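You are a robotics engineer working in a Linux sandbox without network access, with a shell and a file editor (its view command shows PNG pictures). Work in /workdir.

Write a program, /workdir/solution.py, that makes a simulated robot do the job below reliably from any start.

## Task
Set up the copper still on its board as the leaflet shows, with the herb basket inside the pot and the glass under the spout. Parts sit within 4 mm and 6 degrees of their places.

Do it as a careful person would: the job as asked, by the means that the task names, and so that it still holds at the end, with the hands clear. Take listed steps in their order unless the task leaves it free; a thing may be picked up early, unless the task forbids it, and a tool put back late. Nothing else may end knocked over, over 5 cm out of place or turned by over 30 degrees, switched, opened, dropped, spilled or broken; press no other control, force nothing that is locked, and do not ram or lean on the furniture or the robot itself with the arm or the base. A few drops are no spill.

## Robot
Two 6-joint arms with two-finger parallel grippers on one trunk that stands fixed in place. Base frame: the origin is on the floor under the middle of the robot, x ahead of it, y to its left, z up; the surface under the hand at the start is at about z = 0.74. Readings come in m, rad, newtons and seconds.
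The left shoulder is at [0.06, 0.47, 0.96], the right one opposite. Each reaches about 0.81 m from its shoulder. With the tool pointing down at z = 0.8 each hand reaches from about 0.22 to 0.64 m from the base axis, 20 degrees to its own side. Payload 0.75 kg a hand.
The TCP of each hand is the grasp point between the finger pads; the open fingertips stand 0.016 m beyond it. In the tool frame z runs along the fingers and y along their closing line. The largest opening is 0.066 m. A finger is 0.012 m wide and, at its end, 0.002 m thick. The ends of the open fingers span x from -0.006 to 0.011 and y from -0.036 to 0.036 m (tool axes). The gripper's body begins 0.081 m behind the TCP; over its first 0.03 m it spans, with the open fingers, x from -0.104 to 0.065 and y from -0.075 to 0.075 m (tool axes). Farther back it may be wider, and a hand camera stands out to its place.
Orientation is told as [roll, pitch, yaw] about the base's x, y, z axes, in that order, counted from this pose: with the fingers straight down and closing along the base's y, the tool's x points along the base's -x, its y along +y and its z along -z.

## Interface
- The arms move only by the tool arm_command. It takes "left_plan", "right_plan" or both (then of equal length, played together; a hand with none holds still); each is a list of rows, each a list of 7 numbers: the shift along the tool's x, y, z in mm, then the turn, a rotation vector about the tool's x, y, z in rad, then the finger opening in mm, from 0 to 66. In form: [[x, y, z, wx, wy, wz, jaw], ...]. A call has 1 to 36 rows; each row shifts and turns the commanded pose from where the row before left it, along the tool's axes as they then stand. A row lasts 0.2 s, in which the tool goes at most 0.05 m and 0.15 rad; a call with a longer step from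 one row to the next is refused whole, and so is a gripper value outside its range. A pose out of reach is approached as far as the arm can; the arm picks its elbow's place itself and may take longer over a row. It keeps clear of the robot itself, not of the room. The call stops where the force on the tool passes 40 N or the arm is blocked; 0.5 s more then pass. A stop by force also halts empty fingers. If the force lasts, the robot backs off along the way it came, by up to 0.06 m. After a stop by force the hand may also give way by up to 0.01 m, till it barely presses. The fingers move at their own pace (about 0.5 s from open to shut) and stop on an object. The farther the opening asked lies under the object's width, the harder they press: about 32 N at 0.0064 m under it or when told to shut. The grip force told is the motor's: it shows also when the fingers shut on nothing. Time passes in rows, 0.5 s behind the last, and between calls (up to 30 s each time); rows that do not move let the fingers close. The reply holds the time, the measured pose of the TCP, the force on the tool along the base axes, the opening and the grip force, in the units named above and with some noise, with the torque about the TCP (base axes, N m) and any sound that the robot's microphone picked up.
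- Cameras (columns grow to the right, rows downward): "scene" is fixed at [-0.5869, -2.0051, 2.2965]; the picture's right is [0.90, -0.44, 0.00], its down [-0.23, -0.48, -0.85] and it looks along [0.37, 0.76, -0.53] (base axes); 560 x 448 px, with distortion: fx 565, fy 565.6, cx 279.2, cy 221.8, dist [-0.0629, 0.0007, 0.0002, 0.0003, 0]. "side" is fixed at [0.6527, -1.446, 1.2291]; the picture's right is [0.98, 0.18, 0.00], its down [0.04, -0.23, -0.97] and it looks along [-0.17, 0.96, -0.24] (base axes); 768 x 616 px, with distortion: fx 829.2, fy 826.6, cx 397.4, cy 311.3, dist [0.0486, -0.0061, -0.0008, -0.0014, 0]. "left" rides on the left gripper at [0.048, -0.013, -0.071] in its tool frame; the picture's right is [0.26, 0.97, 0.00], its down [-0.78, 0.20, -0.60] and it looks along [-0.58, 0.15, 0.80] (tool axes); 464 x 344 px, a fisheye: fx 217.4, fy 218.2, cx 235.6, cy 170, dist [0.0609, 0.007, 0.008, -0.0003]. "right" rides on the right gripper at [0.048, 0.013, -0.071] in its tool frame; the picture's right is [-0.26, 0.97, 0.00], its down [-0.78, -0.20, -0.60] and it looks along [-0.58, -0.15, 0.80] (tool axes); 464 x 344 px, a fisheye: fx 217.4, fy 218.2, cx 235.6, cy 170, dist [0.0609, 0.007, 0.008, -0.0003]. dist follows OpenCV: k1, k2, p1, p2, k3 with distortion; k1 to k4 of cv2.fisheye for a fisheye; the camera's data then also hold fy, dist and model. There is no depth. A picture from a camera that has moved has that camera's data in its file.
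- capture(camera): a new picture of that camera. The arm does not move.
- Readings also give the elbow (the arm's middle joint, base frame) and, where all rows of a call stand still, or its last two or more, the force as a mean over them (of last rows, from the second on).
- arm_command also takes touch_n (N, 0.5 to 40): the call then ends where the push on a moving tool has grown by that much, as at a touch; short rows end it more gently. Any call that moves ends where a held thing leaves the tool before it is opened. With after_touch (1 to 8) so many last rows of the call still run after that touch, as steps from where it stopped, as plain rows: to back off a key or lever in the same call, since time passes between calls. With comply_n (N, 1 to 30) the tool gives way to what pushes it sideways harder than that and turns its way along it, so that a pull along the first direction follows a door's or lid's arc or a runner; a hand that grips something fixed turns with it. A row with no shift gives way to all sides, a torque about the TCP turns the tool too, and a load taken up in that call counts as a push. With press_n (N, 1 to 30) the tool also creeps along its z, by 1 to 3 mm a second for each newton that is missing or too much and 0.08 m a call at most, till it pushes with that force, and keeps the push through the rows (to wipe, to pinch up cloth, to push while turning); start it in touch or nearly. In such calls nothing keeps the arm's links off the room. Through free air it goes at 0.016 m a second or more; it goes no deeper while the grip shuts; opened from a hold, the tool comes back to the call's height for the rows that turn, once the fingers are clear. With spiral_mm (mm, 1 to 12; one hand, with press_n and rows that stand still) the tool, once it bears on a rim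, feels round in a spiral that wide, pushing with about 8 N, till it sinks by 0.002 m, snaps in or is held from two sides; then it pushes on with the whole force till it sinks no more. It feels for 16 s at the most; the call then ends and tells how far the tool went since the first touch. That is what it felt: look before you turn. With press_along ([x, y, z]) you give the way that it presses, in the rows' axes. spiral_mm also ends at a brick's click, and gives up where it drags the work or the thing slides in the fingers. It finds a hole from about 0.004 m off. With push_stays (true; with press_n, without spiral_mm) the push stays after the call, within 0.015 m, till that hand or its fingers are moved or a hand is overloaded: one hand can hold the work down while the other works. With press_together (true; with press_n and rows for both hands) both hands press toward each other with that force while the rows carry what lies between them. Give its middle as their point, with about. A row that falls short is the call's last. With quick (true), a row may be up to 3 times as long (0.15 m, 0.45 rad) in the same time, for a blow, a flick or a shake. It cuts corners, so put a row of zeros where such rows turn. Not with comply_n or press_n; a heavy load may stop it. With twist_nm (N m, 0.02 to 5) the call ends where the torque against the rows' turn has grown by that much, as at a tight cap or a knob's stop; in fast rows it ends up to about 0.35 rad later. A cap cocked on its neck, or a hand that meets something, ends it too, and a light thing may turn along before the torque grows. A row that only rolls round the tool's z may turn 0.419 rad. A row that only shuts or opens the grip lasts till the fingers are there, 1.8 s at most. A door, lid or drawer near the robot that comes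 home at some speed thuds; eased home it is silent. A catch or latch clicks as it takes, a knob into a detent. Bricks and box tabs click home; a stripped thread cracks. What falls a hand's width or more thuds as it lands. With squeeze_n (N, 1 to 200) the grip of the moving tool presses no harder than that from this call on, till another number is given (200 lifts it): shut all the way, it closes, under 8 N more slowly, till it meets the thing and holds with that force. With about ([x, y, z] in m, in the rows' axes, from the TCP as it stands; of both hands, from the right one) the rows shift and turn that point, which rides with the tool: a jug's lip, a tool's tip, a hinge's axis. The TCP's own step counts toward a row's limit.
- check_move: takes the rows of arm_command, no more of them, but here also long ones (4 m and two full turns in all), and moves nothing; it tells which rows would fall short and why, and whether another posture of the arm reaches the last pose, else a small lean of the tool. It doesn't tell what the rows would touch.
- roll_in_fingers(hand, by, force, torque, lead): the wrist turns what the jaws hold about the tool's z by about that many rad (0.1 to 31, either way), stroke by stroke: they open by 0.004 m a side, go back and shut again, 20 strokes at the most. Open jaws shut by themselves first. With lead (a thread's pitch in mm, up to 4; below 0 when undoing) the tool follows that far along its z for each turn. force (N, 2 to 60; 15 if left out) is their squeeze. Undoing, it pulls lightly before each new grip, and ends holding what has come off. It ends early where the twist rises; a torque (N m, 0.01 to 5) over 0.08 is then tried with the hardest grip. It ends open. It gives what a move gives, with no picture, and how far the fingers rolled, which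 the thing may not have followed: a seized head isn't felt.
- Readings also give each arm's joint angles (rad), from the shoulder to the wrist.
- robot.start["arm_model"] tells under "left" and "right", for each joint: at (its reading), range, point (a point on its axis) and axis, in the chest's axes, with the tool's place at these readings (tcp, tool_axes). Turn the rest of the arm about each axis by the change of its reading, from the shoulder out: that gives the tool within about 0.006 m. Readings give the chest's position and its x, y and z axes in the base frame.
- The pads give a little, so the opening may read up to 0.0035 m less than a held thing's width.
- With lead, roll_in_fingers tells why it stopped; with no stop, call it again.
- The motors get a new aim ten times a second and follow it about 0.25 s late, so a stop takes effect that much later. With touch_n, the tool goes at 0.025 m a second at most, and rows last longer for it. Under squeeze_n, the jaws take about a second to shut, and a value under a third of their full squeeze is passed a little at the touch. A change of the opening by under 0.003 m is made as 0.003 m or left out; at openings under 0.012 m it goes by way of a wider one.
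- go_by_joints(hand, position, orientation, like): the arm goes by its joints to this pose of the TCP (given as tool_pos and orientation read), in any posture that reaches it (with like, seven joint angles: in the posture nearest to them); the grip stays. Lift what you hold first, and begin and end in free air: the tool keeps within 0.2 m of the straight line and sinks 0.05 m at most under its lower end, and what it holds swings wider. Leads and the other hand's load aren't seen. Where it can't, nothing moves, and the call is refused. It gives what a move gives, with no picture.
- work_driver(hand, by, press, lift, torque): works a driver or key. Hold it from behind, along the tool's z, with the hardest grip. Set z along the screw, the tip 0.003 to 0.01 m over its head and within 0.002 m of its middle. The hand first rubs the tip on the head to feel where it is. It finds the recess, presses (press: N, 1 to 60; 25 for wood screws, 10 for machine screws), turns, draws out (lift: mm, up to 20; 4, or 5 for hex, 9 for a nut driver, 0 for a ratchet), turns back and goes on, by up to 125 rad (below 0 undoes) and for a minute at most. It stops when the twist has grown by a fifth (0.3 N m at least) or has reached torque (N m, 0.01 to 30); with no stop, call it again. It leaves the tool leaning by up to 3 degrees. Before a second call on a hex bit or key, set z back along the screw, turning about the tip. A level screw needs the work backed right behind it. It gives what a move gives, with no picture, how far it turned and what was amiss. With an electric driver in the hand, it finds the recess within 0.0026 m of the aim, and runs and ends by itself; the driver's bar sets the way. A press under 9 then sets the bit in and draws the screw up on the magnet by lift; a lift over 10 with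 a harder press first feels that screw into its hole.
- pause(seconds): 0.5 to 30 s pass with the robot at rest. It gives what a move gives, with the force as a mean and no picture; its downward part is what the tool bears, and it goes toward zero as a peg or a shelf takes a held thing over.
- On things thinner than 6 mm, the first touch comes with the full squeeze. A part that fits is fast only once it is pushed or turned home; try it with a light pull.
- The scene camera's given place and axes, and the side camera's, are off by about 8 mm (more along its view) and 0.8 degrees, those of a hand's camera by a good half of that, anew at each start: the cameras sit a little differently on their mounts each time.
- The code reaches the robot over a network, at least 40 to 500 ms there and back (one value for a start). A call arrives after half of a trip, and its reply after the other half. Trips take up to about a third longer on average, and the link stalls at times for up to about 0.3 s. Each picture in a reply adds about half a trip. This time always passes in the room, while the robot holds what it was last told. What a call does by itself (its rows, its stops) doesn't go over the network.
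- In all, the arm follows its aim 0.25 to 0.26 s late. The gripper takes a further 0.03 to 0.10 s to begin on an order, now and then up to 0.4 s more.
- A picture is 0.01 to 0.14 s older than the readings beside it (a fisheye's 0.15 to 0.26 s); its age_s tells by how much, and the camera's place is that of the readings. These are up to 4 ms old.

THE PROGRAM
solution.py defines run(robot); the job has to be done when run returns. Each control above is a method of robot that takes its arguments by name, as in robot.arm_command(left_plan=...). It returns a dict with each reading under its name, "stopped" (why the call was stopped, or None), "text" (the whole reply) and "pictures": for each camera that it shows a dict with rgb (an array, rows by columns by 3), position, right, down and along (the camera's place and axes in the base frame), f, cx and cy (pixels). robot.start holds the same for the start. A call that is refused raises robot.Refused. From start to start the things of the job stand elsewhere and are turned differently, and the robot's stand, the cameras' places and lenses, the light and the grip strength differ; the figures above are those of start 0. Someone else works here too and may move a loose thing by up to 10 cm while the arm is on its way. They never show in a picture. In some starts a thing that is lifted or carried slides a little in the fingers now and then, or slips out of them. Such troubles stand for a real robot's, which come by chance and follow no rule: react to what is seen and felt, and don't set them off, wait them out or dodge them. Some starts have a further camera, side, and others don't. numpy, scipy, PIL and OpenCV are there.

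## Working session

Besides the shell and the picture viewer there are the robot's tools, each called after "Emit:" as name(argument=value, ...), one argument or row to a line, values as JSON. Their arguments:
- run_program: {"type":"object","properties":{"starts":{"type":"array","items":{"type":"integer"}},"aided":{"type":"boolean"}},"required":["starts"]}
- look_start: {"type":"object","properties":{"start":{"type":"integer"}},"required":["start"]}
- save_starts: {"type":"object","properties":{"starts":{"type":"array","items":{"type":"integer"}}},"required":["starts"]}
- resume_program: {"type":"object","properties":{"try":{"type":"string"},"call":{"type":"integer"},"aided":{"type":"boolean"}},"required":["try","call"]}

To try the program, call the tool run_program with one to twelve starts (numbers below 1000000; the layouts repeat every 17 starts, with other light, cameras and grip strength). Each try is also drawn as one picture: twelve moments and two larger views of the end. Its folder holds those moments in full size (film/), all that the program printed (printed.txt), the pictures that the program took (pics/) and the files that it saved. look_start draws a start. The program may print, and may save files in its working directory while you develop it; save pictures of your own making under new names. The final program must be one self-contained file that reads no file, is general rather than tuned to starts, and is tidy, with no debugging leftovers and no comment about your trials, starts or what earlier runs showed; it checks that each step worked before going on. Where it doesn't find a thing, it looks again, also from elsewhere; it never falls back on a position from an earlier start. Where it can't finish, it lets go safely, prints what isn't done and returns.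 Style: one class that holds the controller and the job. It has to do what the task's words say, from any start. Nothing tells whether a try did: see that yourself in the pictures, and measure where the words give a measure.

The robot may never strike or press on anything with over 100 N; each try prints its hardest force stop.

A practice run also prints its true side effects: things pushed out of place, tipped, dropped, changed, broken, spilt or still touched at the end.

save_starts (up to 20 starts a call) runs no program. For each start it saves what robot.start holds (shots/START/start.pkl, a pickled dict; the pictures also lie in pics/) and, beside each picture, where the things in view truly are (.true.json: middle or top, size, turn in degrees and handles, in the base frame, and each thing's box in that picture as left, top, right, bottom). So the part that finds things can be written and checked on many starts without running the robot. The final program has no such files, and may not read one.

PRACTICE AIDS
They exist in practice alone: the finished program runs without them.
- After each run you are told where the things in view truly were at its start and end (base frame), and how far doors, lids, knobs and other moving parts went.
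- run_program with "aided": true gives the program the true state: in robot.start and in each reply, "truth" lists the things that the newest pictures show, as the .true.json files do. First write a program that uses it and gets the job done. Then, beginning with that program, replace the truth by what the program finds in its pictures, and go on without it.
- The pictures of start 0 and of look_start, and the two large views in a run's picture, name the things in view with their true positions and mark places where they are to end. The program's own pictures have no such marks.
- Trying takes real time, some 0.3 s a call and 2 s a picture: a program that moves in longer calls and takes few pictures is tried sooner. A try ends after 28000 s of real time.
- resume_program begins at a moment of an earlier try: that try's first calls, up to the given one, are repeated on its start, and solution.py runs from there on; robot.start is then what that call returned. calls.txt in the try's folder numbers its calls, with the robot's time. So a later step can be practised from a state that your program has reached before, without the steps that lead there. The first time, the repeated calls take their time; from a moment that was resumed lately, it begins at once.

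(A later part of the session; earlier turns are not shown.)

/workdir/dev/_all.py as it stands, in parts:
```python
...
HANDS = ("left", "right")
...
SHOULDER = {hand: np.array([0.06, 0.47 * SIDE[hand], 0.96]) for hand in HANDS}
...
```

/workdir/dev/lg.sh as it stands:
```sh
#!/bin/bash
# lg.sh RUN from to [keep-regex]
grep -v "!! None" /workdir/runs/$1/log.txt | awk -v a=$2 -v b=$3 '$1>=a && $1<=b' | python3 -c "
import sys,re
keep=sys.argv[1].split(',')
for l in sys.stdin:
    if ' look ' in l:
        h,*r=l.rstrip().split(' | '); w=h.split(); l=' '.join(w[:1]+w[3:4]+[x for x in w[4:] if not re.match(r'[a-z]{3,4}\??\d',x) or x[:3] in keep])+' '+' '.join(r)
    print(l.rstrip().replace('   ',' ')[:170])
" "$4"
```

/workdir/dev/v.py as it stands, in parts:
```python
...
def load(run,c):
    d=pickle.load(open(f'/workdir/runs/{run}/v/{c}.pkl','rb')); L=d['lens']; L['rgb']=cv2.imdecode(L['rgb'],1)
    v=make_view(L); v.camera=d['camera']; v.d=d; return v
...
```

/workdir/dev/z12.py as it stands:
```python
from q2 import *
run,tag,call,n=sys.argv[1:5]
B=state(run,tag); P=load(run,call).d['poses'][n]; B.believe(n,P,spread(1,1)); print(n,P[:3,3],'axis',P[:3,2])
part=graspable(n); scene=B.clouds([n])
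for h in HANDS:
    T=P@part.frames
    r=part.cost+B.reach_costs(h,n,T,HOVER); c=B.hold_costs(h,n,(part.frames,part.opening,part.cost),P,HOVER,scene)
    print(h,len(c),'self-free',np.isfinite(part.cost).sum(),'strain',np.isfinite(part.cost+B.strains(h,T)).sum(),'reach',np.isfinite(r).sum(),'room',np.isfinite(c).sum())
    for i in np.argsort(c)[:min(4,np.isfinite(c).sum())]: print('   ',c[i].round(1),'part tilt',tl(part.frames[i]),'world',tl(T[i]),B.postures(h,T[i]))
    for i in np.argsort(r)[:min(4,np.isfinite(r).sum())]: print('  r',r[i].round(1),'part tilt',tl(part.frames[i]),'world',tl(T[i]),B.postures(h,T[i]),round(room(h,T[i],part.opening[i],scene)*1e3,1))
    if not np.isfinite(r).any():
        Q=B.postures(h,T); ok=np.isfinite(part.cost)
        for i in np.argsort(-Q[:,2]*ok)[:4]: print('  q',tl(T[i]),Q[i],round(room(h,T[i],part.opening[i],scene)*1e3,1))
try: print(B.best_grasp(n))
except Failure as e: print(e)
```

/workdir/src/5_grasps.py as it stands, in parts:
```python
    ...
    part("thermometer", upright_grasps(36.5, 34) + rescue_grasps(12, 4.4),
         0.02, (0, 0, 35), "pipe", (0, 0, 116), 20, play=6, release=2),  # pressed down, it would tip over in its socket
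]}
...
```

```bash
cd /workdir; cat src/6a_belief.py; cat dev/cfg.py; cat dev/sum.py
```

```text
# ---------------------------------------------------------------- the job

# Expected errors of an arm: its base, joint zeros, joint sag per N m, joint play, flange,
# a wander that changes with the posture, and the camera's mount.
ARM_ERRORS = block_diag(spread(12, 0.5), np.diag((np.array([1.5, 2.5, 2, 2.5, 3.5, 2.5]) * DEG) ** 2),
                        np.diag((np.array([0.01, 0.4, 0.4, 1.5, 2, 1]) * DEG) ** 2),
                        np.diag((np.array([0.01, 0.01, 0.01, 0.3, 0.3, 0.3]) * DEG) ** 2),
                        spread(1.5, 0.3), spread(0.7, 0.2), spread(5, 0.5))
PICTURE_ERROR = spread(0.15, 0.1)
SEEN = 0.55  # the share of a part's outline that a picture has to bear out
SEEN_BY = {"basket": 0.5}
UNSURE = 0.42  # under this share, a part is not where it is thought to be
SUSPECT = 0.5
FRICTION = 22  # newtons that the force reading may show with nothing touched
MOST_LAG = 0.05  # radians by which a joint's aim may be learnt to lead it
EASY_TORQUE = 9.1  # N m that a shoulder lifts without trouble
# How far a part may be tipped on its way: some would spill, and the heavy ones would swing in the fingers.
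MOST_TIPPING = {"burner": 0, "basket": 0, "pot": 25 * DEG, "cooler": 25 * DEG}
PARK = {hand: frame([0.3, 0.44 * SIDE[hand], 1.1], aimed(-0.15 * SIDE[hand], 0.3)) for hand in HANDS}
# The left hand's places for a first look round: x, y, z, azimuth and tilt. The first ones face the table's middle.
SURVEY = [(0.47, 0.17, 0.99, -85, 25), (0.39, 0.1, 0.99, -45, 22), (0.36, 0.02, 0.99, -10, 28),
          (0.37, 0.2, 0.97, -15, 3), (0.42, 0.27, 0.97, 55, 15), (0.39, 0.42, 0.97, 10, 5), (0.54, 0.2, 0.97, -5, 25),
          (0.57, 0.43, 0.97, 0, 18), (0.56, 0.38, 0.97, -115, 12), (0.38, 0.4, 0.97, -90, 15)]
SURVEY_SHIFT = np.array([-0.015, 0.035, 0.015])
FARTHEST = 0.86  # the x up to which parts are looked for
NEARBY = list(product((-0.075, 0, 0.075), (-0.075, 0, 0.075), [0]))
EVERYWHERE = list(product(np.arange(0.26, 0.8, 0.075), np.arange(-0.675, 0.7, 0.075), [0]))
MOST_STEPS = 24  # for one part


class Failure(Exception):
    """A step cannot go on as planned."""


class Impasse(Exception):
    """The job cannot be finished."""


class Lost(Failure):
    """A part is not where it was thought to be."""

    def __init__(self, name):
        super().__init__(f"the {name} is not where it was")
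        self.name = name


class Stopped(Failure):
    """An arm did not go all the way."""

    def __init__(self, hand, why):
        super().__init__(f"the {hand} arm was stopped: {why}")
        self.hand = hand


class StillBuilder:
    """Controls both arms and builds the still."""

    def __init__(self, robot):
        self.robot = robot
        self.reading = robot.start
        self.slot = {hand: 42 * i + np.arange(42) for i, hand in enumerate(HANDS)}
        self.slot.update({name: 84 + 6 * i + np.arange(6) for i, name in enumerate(SHAPES)})
        self.anchor = {}  # poses of the known parts: in the room, or in the tool frame while held
        self.held_by = {}
        self.clarity = {}
        self.last_seen = {}
        self.unproven = set()  # found by a search, and not borne out by a new picture yet
        self.mirages = {name: [] for name in SHAPES}
        self.suspicion = dict.fromkeys(SHAPES, 0.0)  # grows while pictures do not bear a part out
        self.searches = dict.fromkeys(SHAPES, 0)
        self.unsafe = np.zeros((0, 3))
        self.done = set()
        self.attempt = None  # the hand and the tool frame that the present step is after
        self.shunned = {hand: [] for hand in HANDS}
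        self.dead_ends = Counter()  # how often no way was found with a part in the fingers
        self.easy_torque = dict.fromkeys(HANDS, EASY_TORQUE)
        self.joints = {hand: self.read_joints(hand) for hand in HANDS}
        self.width = {hand: self.reading[hand + "_grip_width"] for hand in HANDS}
        self.jaw = dict.fromkeys(HANDS, OPEN)
        self.command = {hand: self.read_pose(hand) for hand in HANDS}
        self.lag = {hand: np.zeros((2, 6)) for hand in HANDS}
        self.rated_mount = {hand: inverse(self.read_pose(hand)) @ camera_frame(self.reading["pictures"][hand])
                            for hand in HANDS}
        self.forget()

    # ------------------------------------------------------------ what is known

    def forget(self):
        self.state = np.zeros(84 + 6 * len(SHAPES))
        self.doubt = block_diag(ARM_ERRORS, ARM_ERRORS, np.zeros((6 * len(SHAPES),) * 2))

    def read_pose(self, hand):
        axes = Rotation.from_euler("xyz", self.reading[hand + "_orientation"]).as_matrix() @ FINGERS_DOWN
        return frame(self.reading[hand + "_tool_pos"], axes)

    def read_joints(self, hand):
        return joints_for(hand, self.read_pose(hand))

    def arm_errors(self, hand):
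        return self.state[self.slot[hand]].reshape(7, 6)

    def load_of(self, hand):
        return next((name for name, holder in self.held_by.items() if holder == hand), None)

    def load_torques(self, hand, chain):
        name = self.load_of(hand)
        if name is None:
            return np.zeros(6)
        return torques_of(chain, apply(chain.tool @ self.anchor[name], PARTS[name].centre), PARTS[name].mass)

    def joint_slack(self, hand, joints):
        """What the arm's weight adds to its joints, and the two terms that it is made of."""
        _, _, sag, play, *_ = self.arm_errors(hand)
        chain = linkage(hand, joints)
        torque = weight_torques(hand, chain) + self.load_torques(hand, chain)
        side = np.tanh(torque / 0.04)
        return sag * torque + play * side, torque, side

    def arm_base(self, hand):
        return frame(SHOULDER[hand]) @ nudge(self.arm_errors(hand)[0]) @ frame(-SHOULDER[hand])

    def tool_slopes(self, hand, joints=None):
        """The true tool frame, and its twist for a change of the state."""
        joints = self.joints[hand] if joints is None else joints
        _, zero, _, _, flange, wander, _ = self.arm_errors(hand)
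        slack, torque, side = self.joint_slack(hand, joints + zero)
        chain = linkage(hand, joints + zero + slack)
        axes = chain.tool[:3, :3]
        by_joint = np.c_[np.cross(chain.axes, chain.tool[:3, 3] - chain.points) @ axes, chain.axes @ axes].T
        slopes = np.zeros((6, len(self.state)))
        slopes[:, self.slot[hand][:36]] = np.c_[carried(frame(-SHOULDER[hand]) @ chain.tool), by_joint,
                                                by_joint * torque, by_joint * side, np.eye(6), np.eye(6)]
        return self.arm_base(hand) @ chain.tool @ nudge(flange + wander), slopes

    def tool(self, hand, joints=None):
        return self.tool_slopes(hand, joints)[0]

    def mount(self, hand):
        return self.rated_mount[hand] @ nudge(self.arm_errors(hand)[6])

    def camera_slopes(self, hand):
        tool, slopes = self.tool_slopes(hand)
        slopes = carried(self.mount(hand)) @ slopes
        slopes[:, self.slot[hand][36:]] = np.eye(6)
        return tool @ self.mount(hand), slopes

    def own_pose(self, name):
        return self.anchor[name] @ nudge(self.state[self.slot[name]])

    def part_slopes(self, name):
        pose, slopes = self.own_pose(name), np.zeros((6, len(self.state)))
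        if name in self.held_by:
            tool, slopes = self.tool_slopes(self.held_by[name])
            pose, slopes = tool @ pose, carried(pose) @ slopes
        slopes[:, self.slot[name]] = np.eye(6)
        return pose, slopes

    def pose(self, name):
        return self.part_slopes(name)[0]

    def seen_from(self, hand, name):
        """A part's pose in a camera's frame, and its twist for a change of the state."""
        camera, camera_slopes = self.camera_slopes(hand)
        pose, slopes = self.part_slopes(name)
        pose = inverse(camera) @ pose
        return pose, slopes - carried(pose) @ camera_slopes

    def fingers_from(self, hand):
        pose, slopes = inverse(self.mount(hand)), np.zeros((6, len(self.state)))
        slopes[:, self.slot[hand][36:]] = -carried(pose)
        return pose, slopes

    def believe(self, name, pose, covariance, hand=None):
        """Starts a part's estimate anew, in the room or in a hand."""
        slot = self.slot[name]
        self.anchor[name], self.state[slot], self.suspicion[name] = pose, 0, 0.0
        self.doubt[slot], self.doubt[:, slot] = 0, 0
        self.doubt[np.ix_(slot, slot)] = covariance
        self.held_by.pop(name, None)
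        if hand:
            self.held_by[name] = hand

    def loosen(self, name, covariance):
        self.doubt[np.ix_(self.slot[name], self.slot[name])] += covariance

    def moved_to(self, hand, joints):
        """Notes new joint readings; the arm's wander renews with the way it has gone."""
        kept = np.exp(-np.linalg.norm(joints - self.joints[hand]) / 0.6)
        slot = self.slot[hand][30:36]
        self.state[slot] *= kept
        self.doubt[slot] *= kept
        self.doubt[:, slot] *= kept
        self.doubt[np.ix_(slot, slot)] += (1 - kept ** 2) * ARM_ERRORS[30:36, 30:36]
        self.joints[hand] = joints

    def absorb(self, fit, predict):
        """Iterated Kalman update with a fit; `predict` gives the fitted pose and its slopes from the state."""
        before = self.state.copy()
        for _ in range(3 if fit.doubt > 5 else 1):
            pose, slopes = predict()
            shared = self.doubt @ slopes.T
            gain = shared @ np.linalg.inv(np.eye(6) + fit.information @ (slopes @ shared + PICTURE_ERROR))
            miss = gap(pose, fit.pose) + slopes @ (self.state - before)
            self.state = before + gain @ (fit.information @ miss + fit.pull)
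        self.doubt = self.doubt - gain @ fit.information @ shared.T
        self.doubt = (self.doubt + self.doubt.T) / 2

    def screens(self, hand, without=()):
        """Everything that may hide a part from a hand's camera, in that camera's frame."""
        back = inverse(self.camera_slopes(hand)[0])
        other = OTHER[hand]
        return ([(SHAPES[name], back @ self.pose(name), 0.3 * MM) for name in self.anchor if name not in without]
                + [(model, back @ pose, 2 * MM) for model, pose in hand_pieces(self.tool(other), self.width[other])])

    def study_fingers(self, hand, view):
        pose, slopes = self.fingers_from(hand)
        fit = fit_shape(view, finger_edges(self.width[hand]), pose, slopes @ self.doubt @ slopes.T + PICTURE_ERROR)
        if fit and fit.support > SEEN:
            self.absorb(fit, lambda: self.fingers_from(hand))

    def study(self, hand, view, names=None):
        """Fits the known parts to a picture, the largest first, and tells for each that is in view how it went."""
        def apparent_size(name):
            middle = apply(self.seen_from(hand, name)[0], middle_of(name))
            return np.linalg.norm(SHAPES[name].high - SHAPES[name].low) / np.linalg.norm(middle)

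        sizes = {name: apparent_size(name) for name in self.anchor if names is None or name in names}
        fits = {}
        for name in sorted((name for name in sizes if sizes[name] > 0.16), key=lambda name: -sizes[name]):
            pose, slopes = self.seen_from(hand, name)
            if in_view(view, apply(pose, SHAPES[name].cloud)).mean() < 0.08:
                continue
            fit = fit_shape(view, SHAPES[name], pose, slopes @ self.doubt @ slopes.T + PICTURE_ERROR,
                            self.screens(hand, [name]))
            if fit and fit.count >= 20:
                fit.good = fit.support > SEEN_BY.get(name, SEEN) - 0.05 * (fit.doubt < 3) and fit.surprise < 9
                if fit.good:
                    self.absorb(fit, lambda: self.seen_from(hand, name))
                fits[name] = fit
        return fits

    def picture(self, hand):
        """Takes a picture; the view keeps the posture in which it was taken."""
        picture = self.robot.capture(camera=hand)["pictures"][hand]
        self.moved_to(hand, joints_for(hand, camera_frame(picture) @ inverse(self.rated_mount[hand])))
        view = make_view(picture)
        view.hand, view.joints = hand, dict(self.joints)
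        return view

    def look(self, hand, names=None):
        view = self.picture(hand)
        mask_fingers(view, self.mount(hand), self.width[hand])
        view.fits = self.study(hand, view, names)
        view.camera = self.camera_slopes(hand)[0]
        self.unproven -= {name for name, fit in view.fits.items() if fit.good}
        if any(fit.support > 0.7 for fit in view.fits.values()):
            for name, fit in view.fits.items():
                weight = 2 if name == "board" and fit.count > 100 else min(fit.count / 50, 1)
                self.suspicion[name] = max(self.suspicion[name] + weight * (0.45 - fit.support), 0)
        if "cooler" in self.held_by and "cooler" in view.fits:
            self.follow_spout(view)
        return view

    def suspects(self):
        return [name for name in self.anchor if self.suspicion[name] > SUSPECT and name not in self.held_by]
CFG.update(wall=4500,extra=6,heights=(2,-1,3.5))
# short account of runs: python dev/sum.py 014
import sys,re,glob,numpy as np
for f in sorted(glob.glob(f'/workdir/runs/{sys.argv[1]}*/log.txt')):
    print('##',f.split('/')[-2]); cur=None; parts=[]
    for l in open(f):
        m=re.match(r'(\d+) t(\d+) (.*)',l)
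        if not m: print('  ',l.rstrip()[:150]); continue
        n,t,x=int(m[1]),int(m[2]),m[3]
        if x.startswith('=====') or x.startswith('END'): cur=dict(name=x.split()[1][:4] if x[0]=='=' else x,n=n,t=t,g=[],low=0,ev=[],sup=[],seat=''); parts.append(cur); continue
        if cur is None: continue
        g=re.search(r'grip \((.*?)\)',x)
        if g: cur['g'].append([float(v) for v in g[1].split()])
        s=re.search(r' '+cur['name']+r'\??(\d+)',x)
        if s and 'look' in x: cur['sup'].append(int(s[1]))
        s=re.search(r'seat (\(.*?\)( yaw \S+)?)',x)
        if s: cur['seat']=s[1]
        if x.startswith('LOWER'): cur['low']+=1
        if x.startswith('PICK'): cur['ev'].append(f'{n}:'+x[5]+x.split()[4]); cur['g'].append(None)
        if x.startswith(('SET_DOWN','FIND')): cur['ev'].append(f'{n}:'+x[:4])
        if 'FAIL in advance' in x: cur['ev'].append(f'{n}:'+re.sub(r'.*\([\'"]|[\'"]\)|the ','',x)[:34])
        if 'MOVED' in x: cur['ev'].append(f'{n}:'+' '.join(x.split()[:5]))
        if '!!' in x: cur['ev'].append(f'{n}:!'+re.sub(r'.*?(\(row \d+: |hand\): |\[.)','',x,count=1)[:36])
    for p,q in zip(parts,parts[1:]+[None]):
        if p['name'].startswith('END'): print('  ',p['n'],p['t'],p['name']); continue
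        d=[np.linalg.norm(np.subtract(a,b)) for a,b in zip(p['g'],p['g'][1:]) if a and b]
        print(f"  {p['n']} {p['name']} {(q['t']-p['t']) if q else '?'}s low{p['low']} slide{max(d,default=0):.0f} sup{min(p['sup'],default=0)}/{int(np.median(p['sup'] or [0]))} {p['seat']}",'; '.join(p['ev'][:int(sys.argv[2]) if len(sys.argv)>2 else 9]))
```

```bash
cd /workdir/dev; export OMP_NUM_THREADS=1 OPENBLAS_NUM_THREADS=1; ./lg.sh 026_start68 160 200 bas | tail -40; ls ../runs/026_start68/st ../runs/026_start68/v | tr '\n' ' ' | cut -c1-1500; grep -h MOVED ../runs/0[23]*/log.txt | head -60
```

```text
171 t335 FAIL in pick Lost('the basket is not where it was')
171 t335 FAIL in advance Lost('the basket is not where it was')
171 t335 RECOVER
172 t336 jaw l 44 -> 43.7 F 0.0
175 t346 jaw r 66 -> 66.0 F 0.1
175 t346 LOSE basket
175 t346 FIND_AGAIN basket
177 l
177 t351 watch az -10 dip 46 d 0.25
179 l
179 t355 watch az 34 dip 31 d 0.30
181 l
181 t363 watch az -56 dip 31 d 0.30
181 t363 MEASURE basket
182 t371  drive l 1 err (2.3 0.9 5.6) 0.7deg F(9.8 -0.4 -1.1)
183 l bask85 lean 0.5 true z740 tilt 0 d(0.6 2.2 -1.4)
183 t371 watch az -18 dip 29 d 0.21
183 in watch Failure('the right camera finds no place to look from')
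183 t371 LOSE basket
183 t371 FAIL in advance Failure('no hand can bring the basket to its place')
183 t371 RECOVER
184 t374 jaw l 66 -> 65.7 F 0.0
187 t383 jaw r 66 -> 66.0 F 0.0
187 t383 FIND_AGAIN basket
189 l
189 t388 watch az -26 dip 31 d 0.30
191 l
191 t394 watch az 34 dip 31 d 0.36
193 l
193 t402 watch az -41 dip 16 d 0.30
193 t402 MEASURE basket
195 l bask86 lean 0.3 true z740 tilt 0 d(0.4 2.3 -0.1)
195 t409 watch az -18 dip 29 d 0.21
195 in watch Failure('the right camera finds no place to look from')
195 t409 LOSE basket
195 t409 FAIL in advance Failure('no hand can bring the basket to its place')
195 t409 RECOVER
196 t412 jaw l 66 -> 65.7 F 0.1
199 t421 jaw r 66 -> 66.0 F 0.1
199 t421 FIND_AGAIN basket
../runs/026_start68/st: basket.pkl burner.pkl c100.pkl c128.pkl c141.pkl c165.pkl c175.pkl c187.pkl c199.pkl c211.pkl c223.pkl c235.pkl c247.pkl c259.pkl c271.pkl c283.pkl c295.pkl c307.pkl c319.pkl c331.pkl c343.pkl c355.pkl c367.pkl c379.pkl c391.pkl c403.pkl c415.pkl c427.pkl c439.pkl c46.pkl c60.pkl c84.pkl drives.pkl end.pkl pot.pkl trivet.pkl  ../runs/026_start68/v: 100.pkl 102.pkl 104.pkl 107.pkl 109.pkl 114.pkl 115.pkl 119.pkl 120.pkl 122.pkl 123.pkl 125.pkl 127.pkl 128.pkl 132.pkl 134.pkl 136.pkl 138.pkl 141.pkl 143.pkl 145.pkl 150.pkl 153.pkl 156.pkl 157.pkl 159.pkl 160.pkl 162.pkl 164.pkl 165.pkl 168.pkl 170.pkl 171.pkl 177.pkl 179.pkl 181.pkl 183.pkl 189.pkl 191.pkl 193.pkl 195.pkl 201.pkl 203.pkl 205.pkl 207.pkl 213.pkl 215.pkl 217.pkl 219.pkl 225.pkl 227.pkl 229.pkl 231.pkl 237.pkl 239.pkl 241.pkl 243.pkl 249.pkl 251.pkl 253.pkl 255.pkl 261.pkl 263.pkl 265.pkl 267.pkl 273.pkl 275.pkl 277.pkl 279.pkl 285.pkl 287.pkl 289.pkl 291.pkl 297.pkl 299.pkl 301.pkl 303.pkl 309.pkl 311.pkl 313.pkl 315.pkl 321.pkl 323.pkl 325.pkl 327.pkl 333.pkl 335.pkl 337.pkl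 339.pkl 345.pkl 347.pkl 349.pkl 351.pkl 357.pkl 359.pkl 361.pkl 363.pkl 369.pkl 371.pkl 373.pkl 375.pkl 381.pkl 383.pkl 385.pkl 387.pkl 393.pkl 395.pkl 397.pkl 399.pkl 405.pkl 407.pkl 409.pkl 411.pkl 417.pkl 419.pkl 421.pkl 423.pkl 429.pkl 431.pkl 433.pkl 435.pkl 441.pkl 443.pkl 445.pkl 447.pkl 48.pkl 50.pkl 54.pkl 60.pkl 64.pkl 66.pkl 68.pkl 70.pkl 75.pkl 76.pkl 78.pkl 79.pkl 81.pkl 83.pkl 84.pkl 87.pkl 89.pkl 91.pkl
570 t962    MOVED rest (-2.0 0.0 0.0) yaw 0.0 tilt 0
92 t209    MOVED head (62.0 -29.0 0.0) yaw 0.0 tilt 0
395 t790    MOVED rest (1.0 -2.0 0.0) yaw 1.0 tilt 0
303 t648    MOVED basket (-2.0 0.0 0.0) yaw 0.0 tilt 1
304 t648    MOVED basket (2.0 0.0 0.0) yaw 0.0 tilt 0
728 t1470    MOVED pipe (0.0 -2.0 0.0) yaw 0.0 tilt 0
107 t219    MOVED pot (77.0 41.0 0.0) yaw 2.0 tilt 0
518 t944    MOVED rest (0.0 -2.0 0.0) yaw 1.0 tilt 0
230 t392    MOVED trivet (1.0 -1.0 1.0) yaw -1.0 tilt 3
233 t395    MOVED trivet (-1.0 1.0 -1.0) yaw 0.0 tilt 0
90 t209    MOVED pot (44.0 28.0 0.0) yaw 0.0 tilt 0
316 t612    MOVED pot (1.0 -2.0 0.0) yaw -1.0 tilt 1
316 t612    MOVED basket (1.0 -2.0 0.0) yaw 0.0 tilt 1
319 t614    MOVED pot (-1.0 2.0 0.0) yaw 0.0 tilt 0
319 t614    MOVED basket (-1.0 3.0 0.0) yaw 0.0 tilt 0
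458 t914    MOVED rest (-1.0 -2.0 0.0) yaw 0.0 tilt 0
419 t922    MOVED cooler (-17.0 58.0 0.0) yaw 0.0 tilt 0
735 t1446    MOVED rest (0.0 -4.0 0.0) yaw 0.0 tilt 0
131 t294    MOVED pot (-4.0 -4.0 0.0) yaw 0.0 tilt 0
131 t294    MOVED head (5.0 -8.0 0.0) yaw 0.0 tilt 0
170 t410    MOVED pot (-6.0 -3.0 0.0) yaw -3.0 tilt 0
624 t1308    MOVED thermometer (-6.0 39.0 -11.0) yaw -172.0 tilt 64
50 t142    MOVED burner (-37.0 -71.0 0.0) yaw 11.0 tilt 0
333 t632    MOVED pot (-5.0 8.0 0.0) yaw -4.0 tilt 0
264 t592    MOVED glass (-3.0 -39.0 -7.0) yaw 6.0 tilt 86
156 t340    MOVED basket (26.0 -28.0 0.0) yaw -4.0 tilt 0
440 t954    MOVED thermometer (-3.0 10.0 -11.0) yaw -313.0 tilt 64
440 t954    MOVED holder (-17.0 -59.0 0.0) yaw -6.0 tilt 0
501 t1164    MOVED holder (12.0 -1.0 1.0) yaw -22.0 tilt 0
109 t285    MOVED basket (6.0 15.0 0.0) yaw -52.0 tilt 0
109 t285    MOVED head (7.0 2.0 0.0) yaw 6.0 tilt 0
112 t246    MOVED basket (18.0 4.0 0.0) yaw 10.0 tilt 0
126 t293    MOVED basket (-4.0 -3.0 0.0) yaw 0.0 tilt 0
332 t689    MOVED pot (-1.0 2.0 0.0) yaw 0.0 tilt 1
335 t692    MOVED pot (1.0 -2.0 0.0) yaw 0.0 tilt 0
657 t1296    MOVED cooler (0.0 2.0 0.0) yaw 0.0 tilt 0
191 t372    MOVED trivet (-2.0 0.0 0.0) yaw 0.0 tilt 0
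560 t1124    MOVED rest (0.0 -4.0 0.0) yaw 0.0 tilt 0
254 t480    MOVED pot (-5.0 2.0 1.0) yaw 5.0 tilt 1
257 t482    MOVED pot (2.0 -1.0 -1.0) yaw 0.0 tilt 0
590 t1082    MOVED thermometer (2.0 -14.0 -11.0) yaw -6.0 tilt 64
658 t1217    MOVED pipe (0.0 -3.0 1.0) yaw 3.0 tilt 8
667 t1223    MOVED pipe (0.0 5.0 -1.0) yaw -3.0 tilt 0
180 t358    MOVED trivet (-2.0 1.0 0.0) yaw 0.0 tilt 0
170 t335    MOVED basket (66.0 -7.0 0.0) yaw -1.0 tilt 0
48 t136    MOVED head (32.0 -50.0 0.0) yaw 1.0 tilt 0
64 t170    MOVED board (9.0 -81.0 0.0) yaw 0.0 tilt 0
221 t541    MOVED pot (-2.0 1.0 0.0) yaw 0.0 tilt 1
224 t545    MOVED pot (2.0 -1.0 0.0) yaw 0.0 tilt 0
347 t801    MOVED cooler (-22.0 83.0 0.0) yaw -1.0 tilt 0
333 t607    MOVED basket (0.0 2.0 0.0) yaw -1.0 tilt 0
50 t126    MOVED burner (28.0 -59.0 0.0) yaw 2.0 tilt 0
72 t174    MOVED head (2.0 -56.0 0.0) yaw 0.0 tilt 0
444 t921    MOVED rest (-2.0 1.0 0.0) yaw 0.0 tilt 0
630 t1441    MOVED pipe (-2.0 1.0 0.0) yaw 0.0 tilt 1
372 t823    MOVED cooler (-4.0 9.0 0.0) yaw 3.0 tilt 0
473 t1036    MOVED rest (2.0 -3.0 0.0) yaw -1.0 tilt 0
531 t1171    MOVED thermometer (1.0 2.0 -11.0) yaw 13.0 tilt 64
583 t1290    MOVED pipe (2.0 -2.0 2.0) yaw 0.0 tilt 2
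589 t1298    MOVED head (-2.0 0.0 0.0) yaw 6.0 tilt 0
```

```bash
cd /workdir/dev; export OMP_NUM_THREADS=1 OPENBLAS_NUM_THREADS=1; python z12.py 026_start68 c187 183 basket
cat > z20.py <<'E'
from q2 import *
import glob,re
# every "someone else" move: where from, where to
for f in sorted(glob.glob('/workdir/runs/0[123]*/log.txt')):
    for l in open(f):
        m=re.match(r'(\d+) t\d+\s+MOVED (\w+) \((\S+) (\S+) (\S+)\) yaw \S+ tilt 0',l)
        if m and np.hypot(float(m[3]),float(m[4]))>30:
            run=f.split('/')[-2]; c=int(m[1])
            cs=sorted(int(x.split('/')[-1][:-4]) for x in glob.glob(f'/workdir/runs/{run}/v/*.pkl'))
            try:
                P=load(run,[x for x in cs if x>=c][0]).d['poses'].get(m[2])
                print(run,c,m[2],m[3],m[4],None if P is None else P[:3,3].round(3), None if P is None else round(min(np.linalg.norm(P[:2,3]-SHOULDER[h][:2]) for h in HANDS),3))
            except Exception as e: print(run,c,m[2],m[3],m[4],'?')
E
python z20.py
```

```text
basket [0.81 0.35 0.74] axis [-0.01 -0.    1.  ]
left 936 self-free 936 strain 0 reach 0 room 0
  q 75 [ 0.17  1.28  0.77 -2.96  0.23  2.97] -15.9
  q 83 [ 0.17  1.33  0.76 -3.04  0.4   3.05] -25.5
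  q 75 [ 0.13  1.29  0.75  2.58  0.25 -2.64] -20.5
  q 83 [ 0.12  1.34  0.75  2.79  0.41 -2.84] -22.6
right 936 self-free 936 strain 0 reach 0 room 0
  q 15 [0.8  1.34 0.2  0.18 1.78 0.82] -119.0
  q 7 [0.81 1.34 0.2  0.09 1.69 0.82] -104.2
  q 0 [ 0.83  1.33  0.2  -0.01  1.6   0.83] -90.3
  q 8 [ 0.85  1.33  0.2  -0.1   1.52  0.85] -89.1
no hand can bring the basket to its place
012_start16 390 holder -2.0 43.0 ?
014_start6 50 burner -27.0 -72.0 ?
015_start5 196 basket 33.0 52.0 [0.7  0.28 0.74] 0.671
016_start19 143 pot -15.0 -88.0 [0.38 0.2  0.74] 0.422
016_start21 50 burner -54.0 -13.0 [0.58 0.19 0.74] 0.594
016_start25 50 burner 94.0 5.0 [0.39 0.25 0.74] 0.398
016_start31 48 board -58.0 24.0 [ 0.46 -0.13  0.74] 0.519
018_start21 163 pot 55.0 4.0 [0.42 0.26 0.74] 0.412
022_start26 92 head 62.0 -29.0 [0.58 0.33 0.74] 0.538
022_start33 107 pot 77.0 41.0 [0.48 0.19 0.74] 0.504
024_start50 90 pot 44.0 28.0 [0.48 0.19 0.74] 0.502
024_start58 419 cooler -17.0 58.0 [ 0.34 -0.3   0.74] 0.327
025_start56 50 burner -37.0 -71.0 [0.33 0.15 0.74] 0.422
025_start59 156 basket 26.0 -28.0 [0.64 0.19 0.74] 0.64
025_start59 440 holder -17.0 -59.0 [ 0.46 -0.19  0.74] 0.493
026_start68 170 basket 66.0 -7.0 [0.74 0.36 0.74] 0.694
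026_start72 48 head 32.0 -50.0 [0.58 0.3  0.74] 0.547
026_start73 64 board 9.0 -81.0 [0.55 0.04 0.74] 0.648
026_start77 347 cooler -22.0 83.0 [ 0.47 -0.47  0.74] 0.407
027_start104 50 burner 28.0 -59.0 [0.3  0.01 0.74] 0.52
027_start105 72 head 2.0 -56.0 [0.42 0.05 0.74] 0.558
030_start103 344 glass -43.0 86.0 [ 0.34 -0.33  0.74] 0.314
031_start126 127 pot 81.0 -6.0 [0.6  0.28 0.74] 0.577
031_start130 260 glass -6.0 -80.0 [ 0.66 -0.29  0.74] 0.628
031_start131 50 burner 7.0 -52.0 [0.37 0.26 0.74] 0.376
```

```bash
cd /workdir; python - <<'E'
import re
p='src/5_grasps.py'; s=open(p).read()
old='''         0.02, (0, 0, 35), "pipe", (0, 0, 116), 20, play=6, release=2),  # pressed down, it would tip over in its socket'''
new='''         0.02, (0, 0, 35), "pipe", (0, 0, 116), 20, play=6, release=3.5),  # pressed down, it would lean in its socket'''
assert old in s; open(p,'w').write(s.replace(old,new))
E
echo 'CFG.update(wall=3000)' > dev/cfg.py; cat dev/build.py; cat src/6b_find.py
```

```text
import glob,sys
src=''.join(open(f).read() for f in sorted(glob.glob('/workdir/src/*.py')))
tail=''.join(open('/workdir/dev/'+f).read()+'\n' for f in sys.argv[1:])
open('/workdir/solution.py','w').write(src+('\n\n'+tail if tail else ''))

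    # ------------------------------------------------------------ finding things

    def best_views(self, name, pose, views, count):
        """The views that show a part at a pose best, and for each the other parts in its camera's frame."""
        shown = []
        for view in views:
            local = inverse(view.camera) @ pose
            share = in_view(view, apply(local, SHAPES[name].cloud[::5])).mean()
            if share > 0.35:
                shown.append((share ** 2 / np.linalg.norm(local[:3, 3]), len(shown), view))
        views = [view for _, _, view in sorted(shown, reverse=True)[:count]]
        return views, [[(SHAPES[other], inverse(view.camera) @ self.pose(other), 2 * MM)
                        for other in self.anchor if other != name] for view in views]

    def rate_place(self, name, pose, views, slack):
        """Fits a part near a pose in the views that show it best. Gives their support and the fitted pose."""
        fits = []
        for view, others in zip(*self.best_views(name, pose, views, 6)):
            prior = self.resting_doubt(name, pose, slack, 1.2 * slack) + spread(0.35 * slack, 0.06 * slack)
            fit = fit_shape(view, SHAPES[name], inverse(view.camera) @ pose, prior, others)
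            if fit and fit.count >= 25:
                fits.append((fit.support, view.camera @ fit.pose))
            if len(fits) == 3 or len(fits) == 2 and max(fits[0][0], fits[1][0]) < 0.4:
                break
        if not fits:
            return 0, pose
        found = np.median([gap(pose, fitted) for _, fitted in fits], 0)
        scatter = np.mean([np.linalg.norm(gap(pose, fitted)[:3] - found[:3]) for _, fitted in fits])
        fitted = pose @ nudge(found)
        pose = frame([*fitted[:2, 3], pose[2, 3]]) @ spin(heading(fitted @ inverse(pose))) @ frame(axes=pose[:3, :3])
        support = np.mean([support for support, _ in fits])
        return support - 25 * max(scatter - 2 * MM, 0) - 0.04 * (3 - len(fits)), pose

    def rate_fallen(self, name, pose, views):
        """Like rate_place, for a part that may lie askew and on other things."""
        deviations = np.array([6 * MM] * 3 + [6 * DEG if name == "pipe" else 11 * DEG] * 3)
        deviations[5] *= {"pipe": 1, "trivet": 3}.get(name, 0)
        best, screens = self.best_views(name, pose, views, 4)
        if len(best) < 2:
            return 0, pose
        return self.rate_place(name, fit_in_views(SHAPES[name], pose, best, screens, deviations), views, 2.0)

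    def best_turn(self, name, pose, views, step=5 * DEG, reach=np.pi, lead=0):
        """Turns a nearly round part so that its legs or its spout lie on edges. Also tells how clearly.

        The present turn is kept unless another beats it by `lead`.
        """
        angles = wrapped(turns_of(name, step))
        angles = angles[np.abs(angles) <= reach]
        scores = np.zeros(len(angles))
        thin = shape(*SHAPES[name].solids[1:] if name == "trivet" else SHAPES[name].solids[2:])
        for view in views:
            local = inverse(view.camera) @ pose
            if np.linalg.norm(local[:3, 3]) > 0.5 or in_view(view, apply(local, SHAPES[name].cloud[::5])).mean() < 0.5:
                continue
            others = [(SHAPES[other], inverse(view.camera) @ self.pose(other), MM)
                      for other in self.anchor if other != name]
            fit = fit_shape(view, shape(SHAPES[name].solids[0]), local, spread([3, 3, 2], [0.5, 0.5, 0.01]), others)
            if not fit or fit.support < 0.45:
                continue
            for i, angle in enumerate(angles):
                turned_pose = fit.pose @ spin(angle)
                points, normals = visible_edges(view, thin, turned_pose,
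                                                others + [(shape(SHAPES[name].solids[0]), fit.pose, MM)], 2.0)
                if len(points):
                    strength = edge_scores(view, turned_pose, points, normals, np.zeros((1, 6)), 1.3)[0]
                    scores[i] += len(points) * (strength - 0.3)
        best = (scores + lead * (angles == 0)).argmax()
        rival = scores[np.abs(wrapped(angles - angles[best], PERIOD[name])) > 5.5 * step].max()
        return pose @ spin(angles[best]), scores[best] - max(rival, 0)

    def follow_spout(self, view):
        """The cooler may spin in the fingers, which only its spout shows."""
        pose = self.pose("cooler")
        found, clarity = self.best_turn("cooler", pose, [view], 2.5 * DEG, 36 * DEG, lead=6)
        if clarity > 4.5:
            self.anchor["cooler"] = self.own_pose("cooler") @ inverse(pose) @ found
            self.state[self.slot["cooler"]] = 0
            self.loosen("cooler", spread(0, [0, 0, 1.5]))

    def resting_doubt(self, name, pose, shift, turn):
        """The covariance of a part at rest, given deviations in mm and degrees along the table."""
        loose = 2.0 if lean(pose) > 4 * DEG else 0.8 if name == "pipe" else 0.1
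        turn = turn if name in PERIOD or loose > 1 else 0.01
        about_middle = carried(frame(-apply(pose, middle_of(name))) @ pose)
        return about_middle @ spread([shift, shift, loose], [loose, loose, turn]) @ about_middle.T

    def slid_places(self, name, poses, views, shifts=NEARBY):
        """The places round some poses, level with them, at which a part's outline lies best on edges."""
        steps, turns = np.arange(-40, 41, 4) * MM, np.arange(-8, 9, 2) * DEG if name in PERIOD else [0]
        moves = np.array([[(x, y, 0), (0, 0, turn)] for x in steps for y in steps for turn in turns])
        places = []
        for pose, shift in product(poses, shifts):
            start, scores, twists = frame(shift) @ pose, np.zeros(len(moves)), (moves @ pose[:3, :3]).reshape(-1, 6)
            for view, others in zip(*self.best_views(name, start, views, 4)):
                local = inverse(view.camera) @ start
                points, normals = visible_edges(view, SHAPES[name], local, others, 6.0)
                if len(points) > 8:
                    scores += edge_scores(view, local, points, normals, twists, 3.0) - 0.3
            places.append((scores.max(), start @ nudge(twists[scores.argmax()])))
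        return [pose for _, pose in sorted(places, key=lambda place: -place[0])[:4 + len(shifts) // 20]]

    def places_of(self, name, views, volume, low, fallen):
        """Where a part may be: a bonus for each place, the support that it needs, the support it has, and the pose."""
        model, (least, count) = SHAPES[name], (0.42, 16) if name == "thermometer" else (0.48, 6)
        for filling, pose in likely_places(model, stances(name, False), volume, low, count):
            if not self.overlaps(name, pose):
                yield 0.3 * filling, least, *self.rate_place(name, pose, views, 4.0)
        if name in self.last_seen:
            for pose in self.slid_places(name, [self.last_seen[name]], views):
                yield 0.12, least + 0.12, *self.rate_place(name, pose, views, 4.0)
            for poses in TOPPLED.get(name, ()):
                for pose in self.slid_places(name, frame([*self.last_seen[name][:2, 3], 0]) @ poses, views):
                    yield 0.08, least + 0.12, *self.rate_place(name, pose, views, 4.0)
        if fallen and name in TOPPLED:
            for pose in self.slid_places(name, TOPPLED[name][0], views, EVERYWHERE):
                yield 0.04, least + 0.16, *self.rate_place(name, pose, views, 4.0)
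        if fallen and name != "board":
            lying = [raised(pose, height) for pose in stances(name, True) + stances(name, False)[:1]
                     for height in (0, 0.018)]
            for filling, pose in likely_places(model, lying, volume, low, 14):
                yield 0.3 * filling - 0.15, least + 0.08, *self.rate_fallen(name, pose, views)
            if name in PARTS and self.has_seat(name):
                yield 0.09, least, *self.rate_fallen(name, self.seat(name), views)

    def search(self, names, views, centre=None, fallen=False):
        """Looks for parts in views whose cameras are known, all over the table or round a centre."""
        side = 0.8 if fallen else 0.68
        low, high = np.array([0.2, -side, TABLE + 2 * MM]), np.array([FARTHEST, side, TABLE + 0.15])
        if centre is not None:
            low[:2], high[:2] = centre[:2] - 0.26, centre[:2] + 0.26
        volumes = colour_volumes(views, {COLOUR_OF[name] for name in names}, low, high)
        for name in names:
            places = self.places_of(name, views, self.unexplained(volumes[COLOUR_OF[name]], low), low, fallen)
            found = [(bonus + support - 0.2 * sum(np.linalg.norm(pose[:3, 3] - mirage) < 0.02
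                                                  for mirage in self.mirages[name]), pose)
                     for bonus, needed, support, pose in places if support > needed and self.may_rest(name, pose)]
            if found:
                pose = max(found, key=lambda place: place[0])[1]
                if name in ("trivet", "cooler"):
                    pose, self.clarity[name] = self.best_turn(name, pose, views)
                self.believe(name, pose, self.resting_doubt(name, pose, 4, 4) + spread(fallen, fallen))
                self.unproven.add(name)

    def may_rest(self, name, pose):
        """Whether a part can be at a pose: in front of the leaflet's stand, on the table or on another part."""
        cloud = apply(pose, SHAPES[name].cloud)
        gaps = [distance_to(SHAPES[other], apply(inverse(self.pose(other)), cloud), 0.03).min()
                for other in self.anchor if other != name]
        borne = min([cloud[:, 2].min() - TABLE, *gaps]) < PIPE_ON_REST + 3 * MM
        return borne and cloud[:, 0].mean() < FARTHEST and not self.overlaps(name, pose)

    def unexplained(self, volume, low):
        """A colour volume without the cells that known parts fill."""
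        volume, cells = volume.copy(), np.argwhere(volume > 0.1)
        for name in self.anchor:
            filled = distance_to(SHAPES[name], apply(inverse(self.pose(name)), cells * CELL + low), CELL) < 2 * MM
            volume[tuple(cells[filled].T)] = 0
        return volume

    def overlaps(self, name, pose):
        """Whether a part at this pose would stand inside another."""
        cloud = apply(pose, SHAPES[name].cloud[::3])
        return any((distance_to(SHAPES[other], apply(inverse(self.pose(other)), cloud), MM) < -2 * MM).mean() > 0.12
                   for other in self.anchor if other != name)

    def replay(self, views, names):
        """Fits parts to earlier views, then gives each view its camera anew. Tells how well the fits were borne out."""
        now, supports = dict(self.joints), []
        for view in views:
            for hand in HANDS:
                self.moved_to(hand, view.joints[hand])
            fits = self.study(view.hand, view, names)
            supports += [fit.support for fit in fits.values() if fit.good]
        for view in views:
            self.moved_to(view.hand, view.joints[view.hand])
            view.camera = self.camera_slopes(view.hand)[0]
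        for hand in HANDS:
            self.moved_to(hand, now[hand])
        return sum(supports)

    def find_board(self, views):
        """Tries the likely places of the board in turn; the arms' errors are not known yet."""
        before = self.state.copy(), self.doubt.copy()
        best = (0, None, *before)
        low, high = np.array([0.25, -0.45, TABLE + 2 * MM]), np.array([0.8, 0.45, TABLE + 0.13])
        volume = colour_volumes(views, ["dark wood"], low, high)["dark wood"]
        for _, pose in likely_places(SHAPES["board"], stances("board", False), volume, low, 5):
            for pose in (pose, pose @ spin(np.pi)):
                for order in (views, views[::-1]):
                    self.state, self.doubt = before[0].copy(), before[1].copy()
                    self.believe("board", pose, self.resting_doubt("board", pose, 15, 5))
                    score = self.replay(order, ["board"])
                    if score > best[0]:
                        best = score, pose, self.state, self.doubt
                    if best[0] > 0.62 * len(views):
                        self.anchor["board"], self.state, self.doubt = best[1:]
                        return
        if best[0] < 0.35 * len(views):
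            self.anchor.pop("board", None)
            self.state, self.doubt = before
            raise Failure("the board was not found")
        self.anchor["board"], self.state, self.doubt = best[1:]

    def make_sense(self, views, middle):
        """Finds the board in the views of the table's middle, and then all else."""
        for view in middle:
            self.study_fingers(view.hand, view)
        for view in views:
            mask_fingers(view, self.mount(view.hand), OPEN)
        self.replay(views, [])
        self.find_board(middle)
        self.replay([view for view in views if not any(view is other for other in middle)], ["board"])
        self.replay(views, [])
        for _ in range(2):
            missing = [name for name in COLOUR_OF if name not in self.anchor]
            self.search(missing, views)
            self.replay(views, missing)
```

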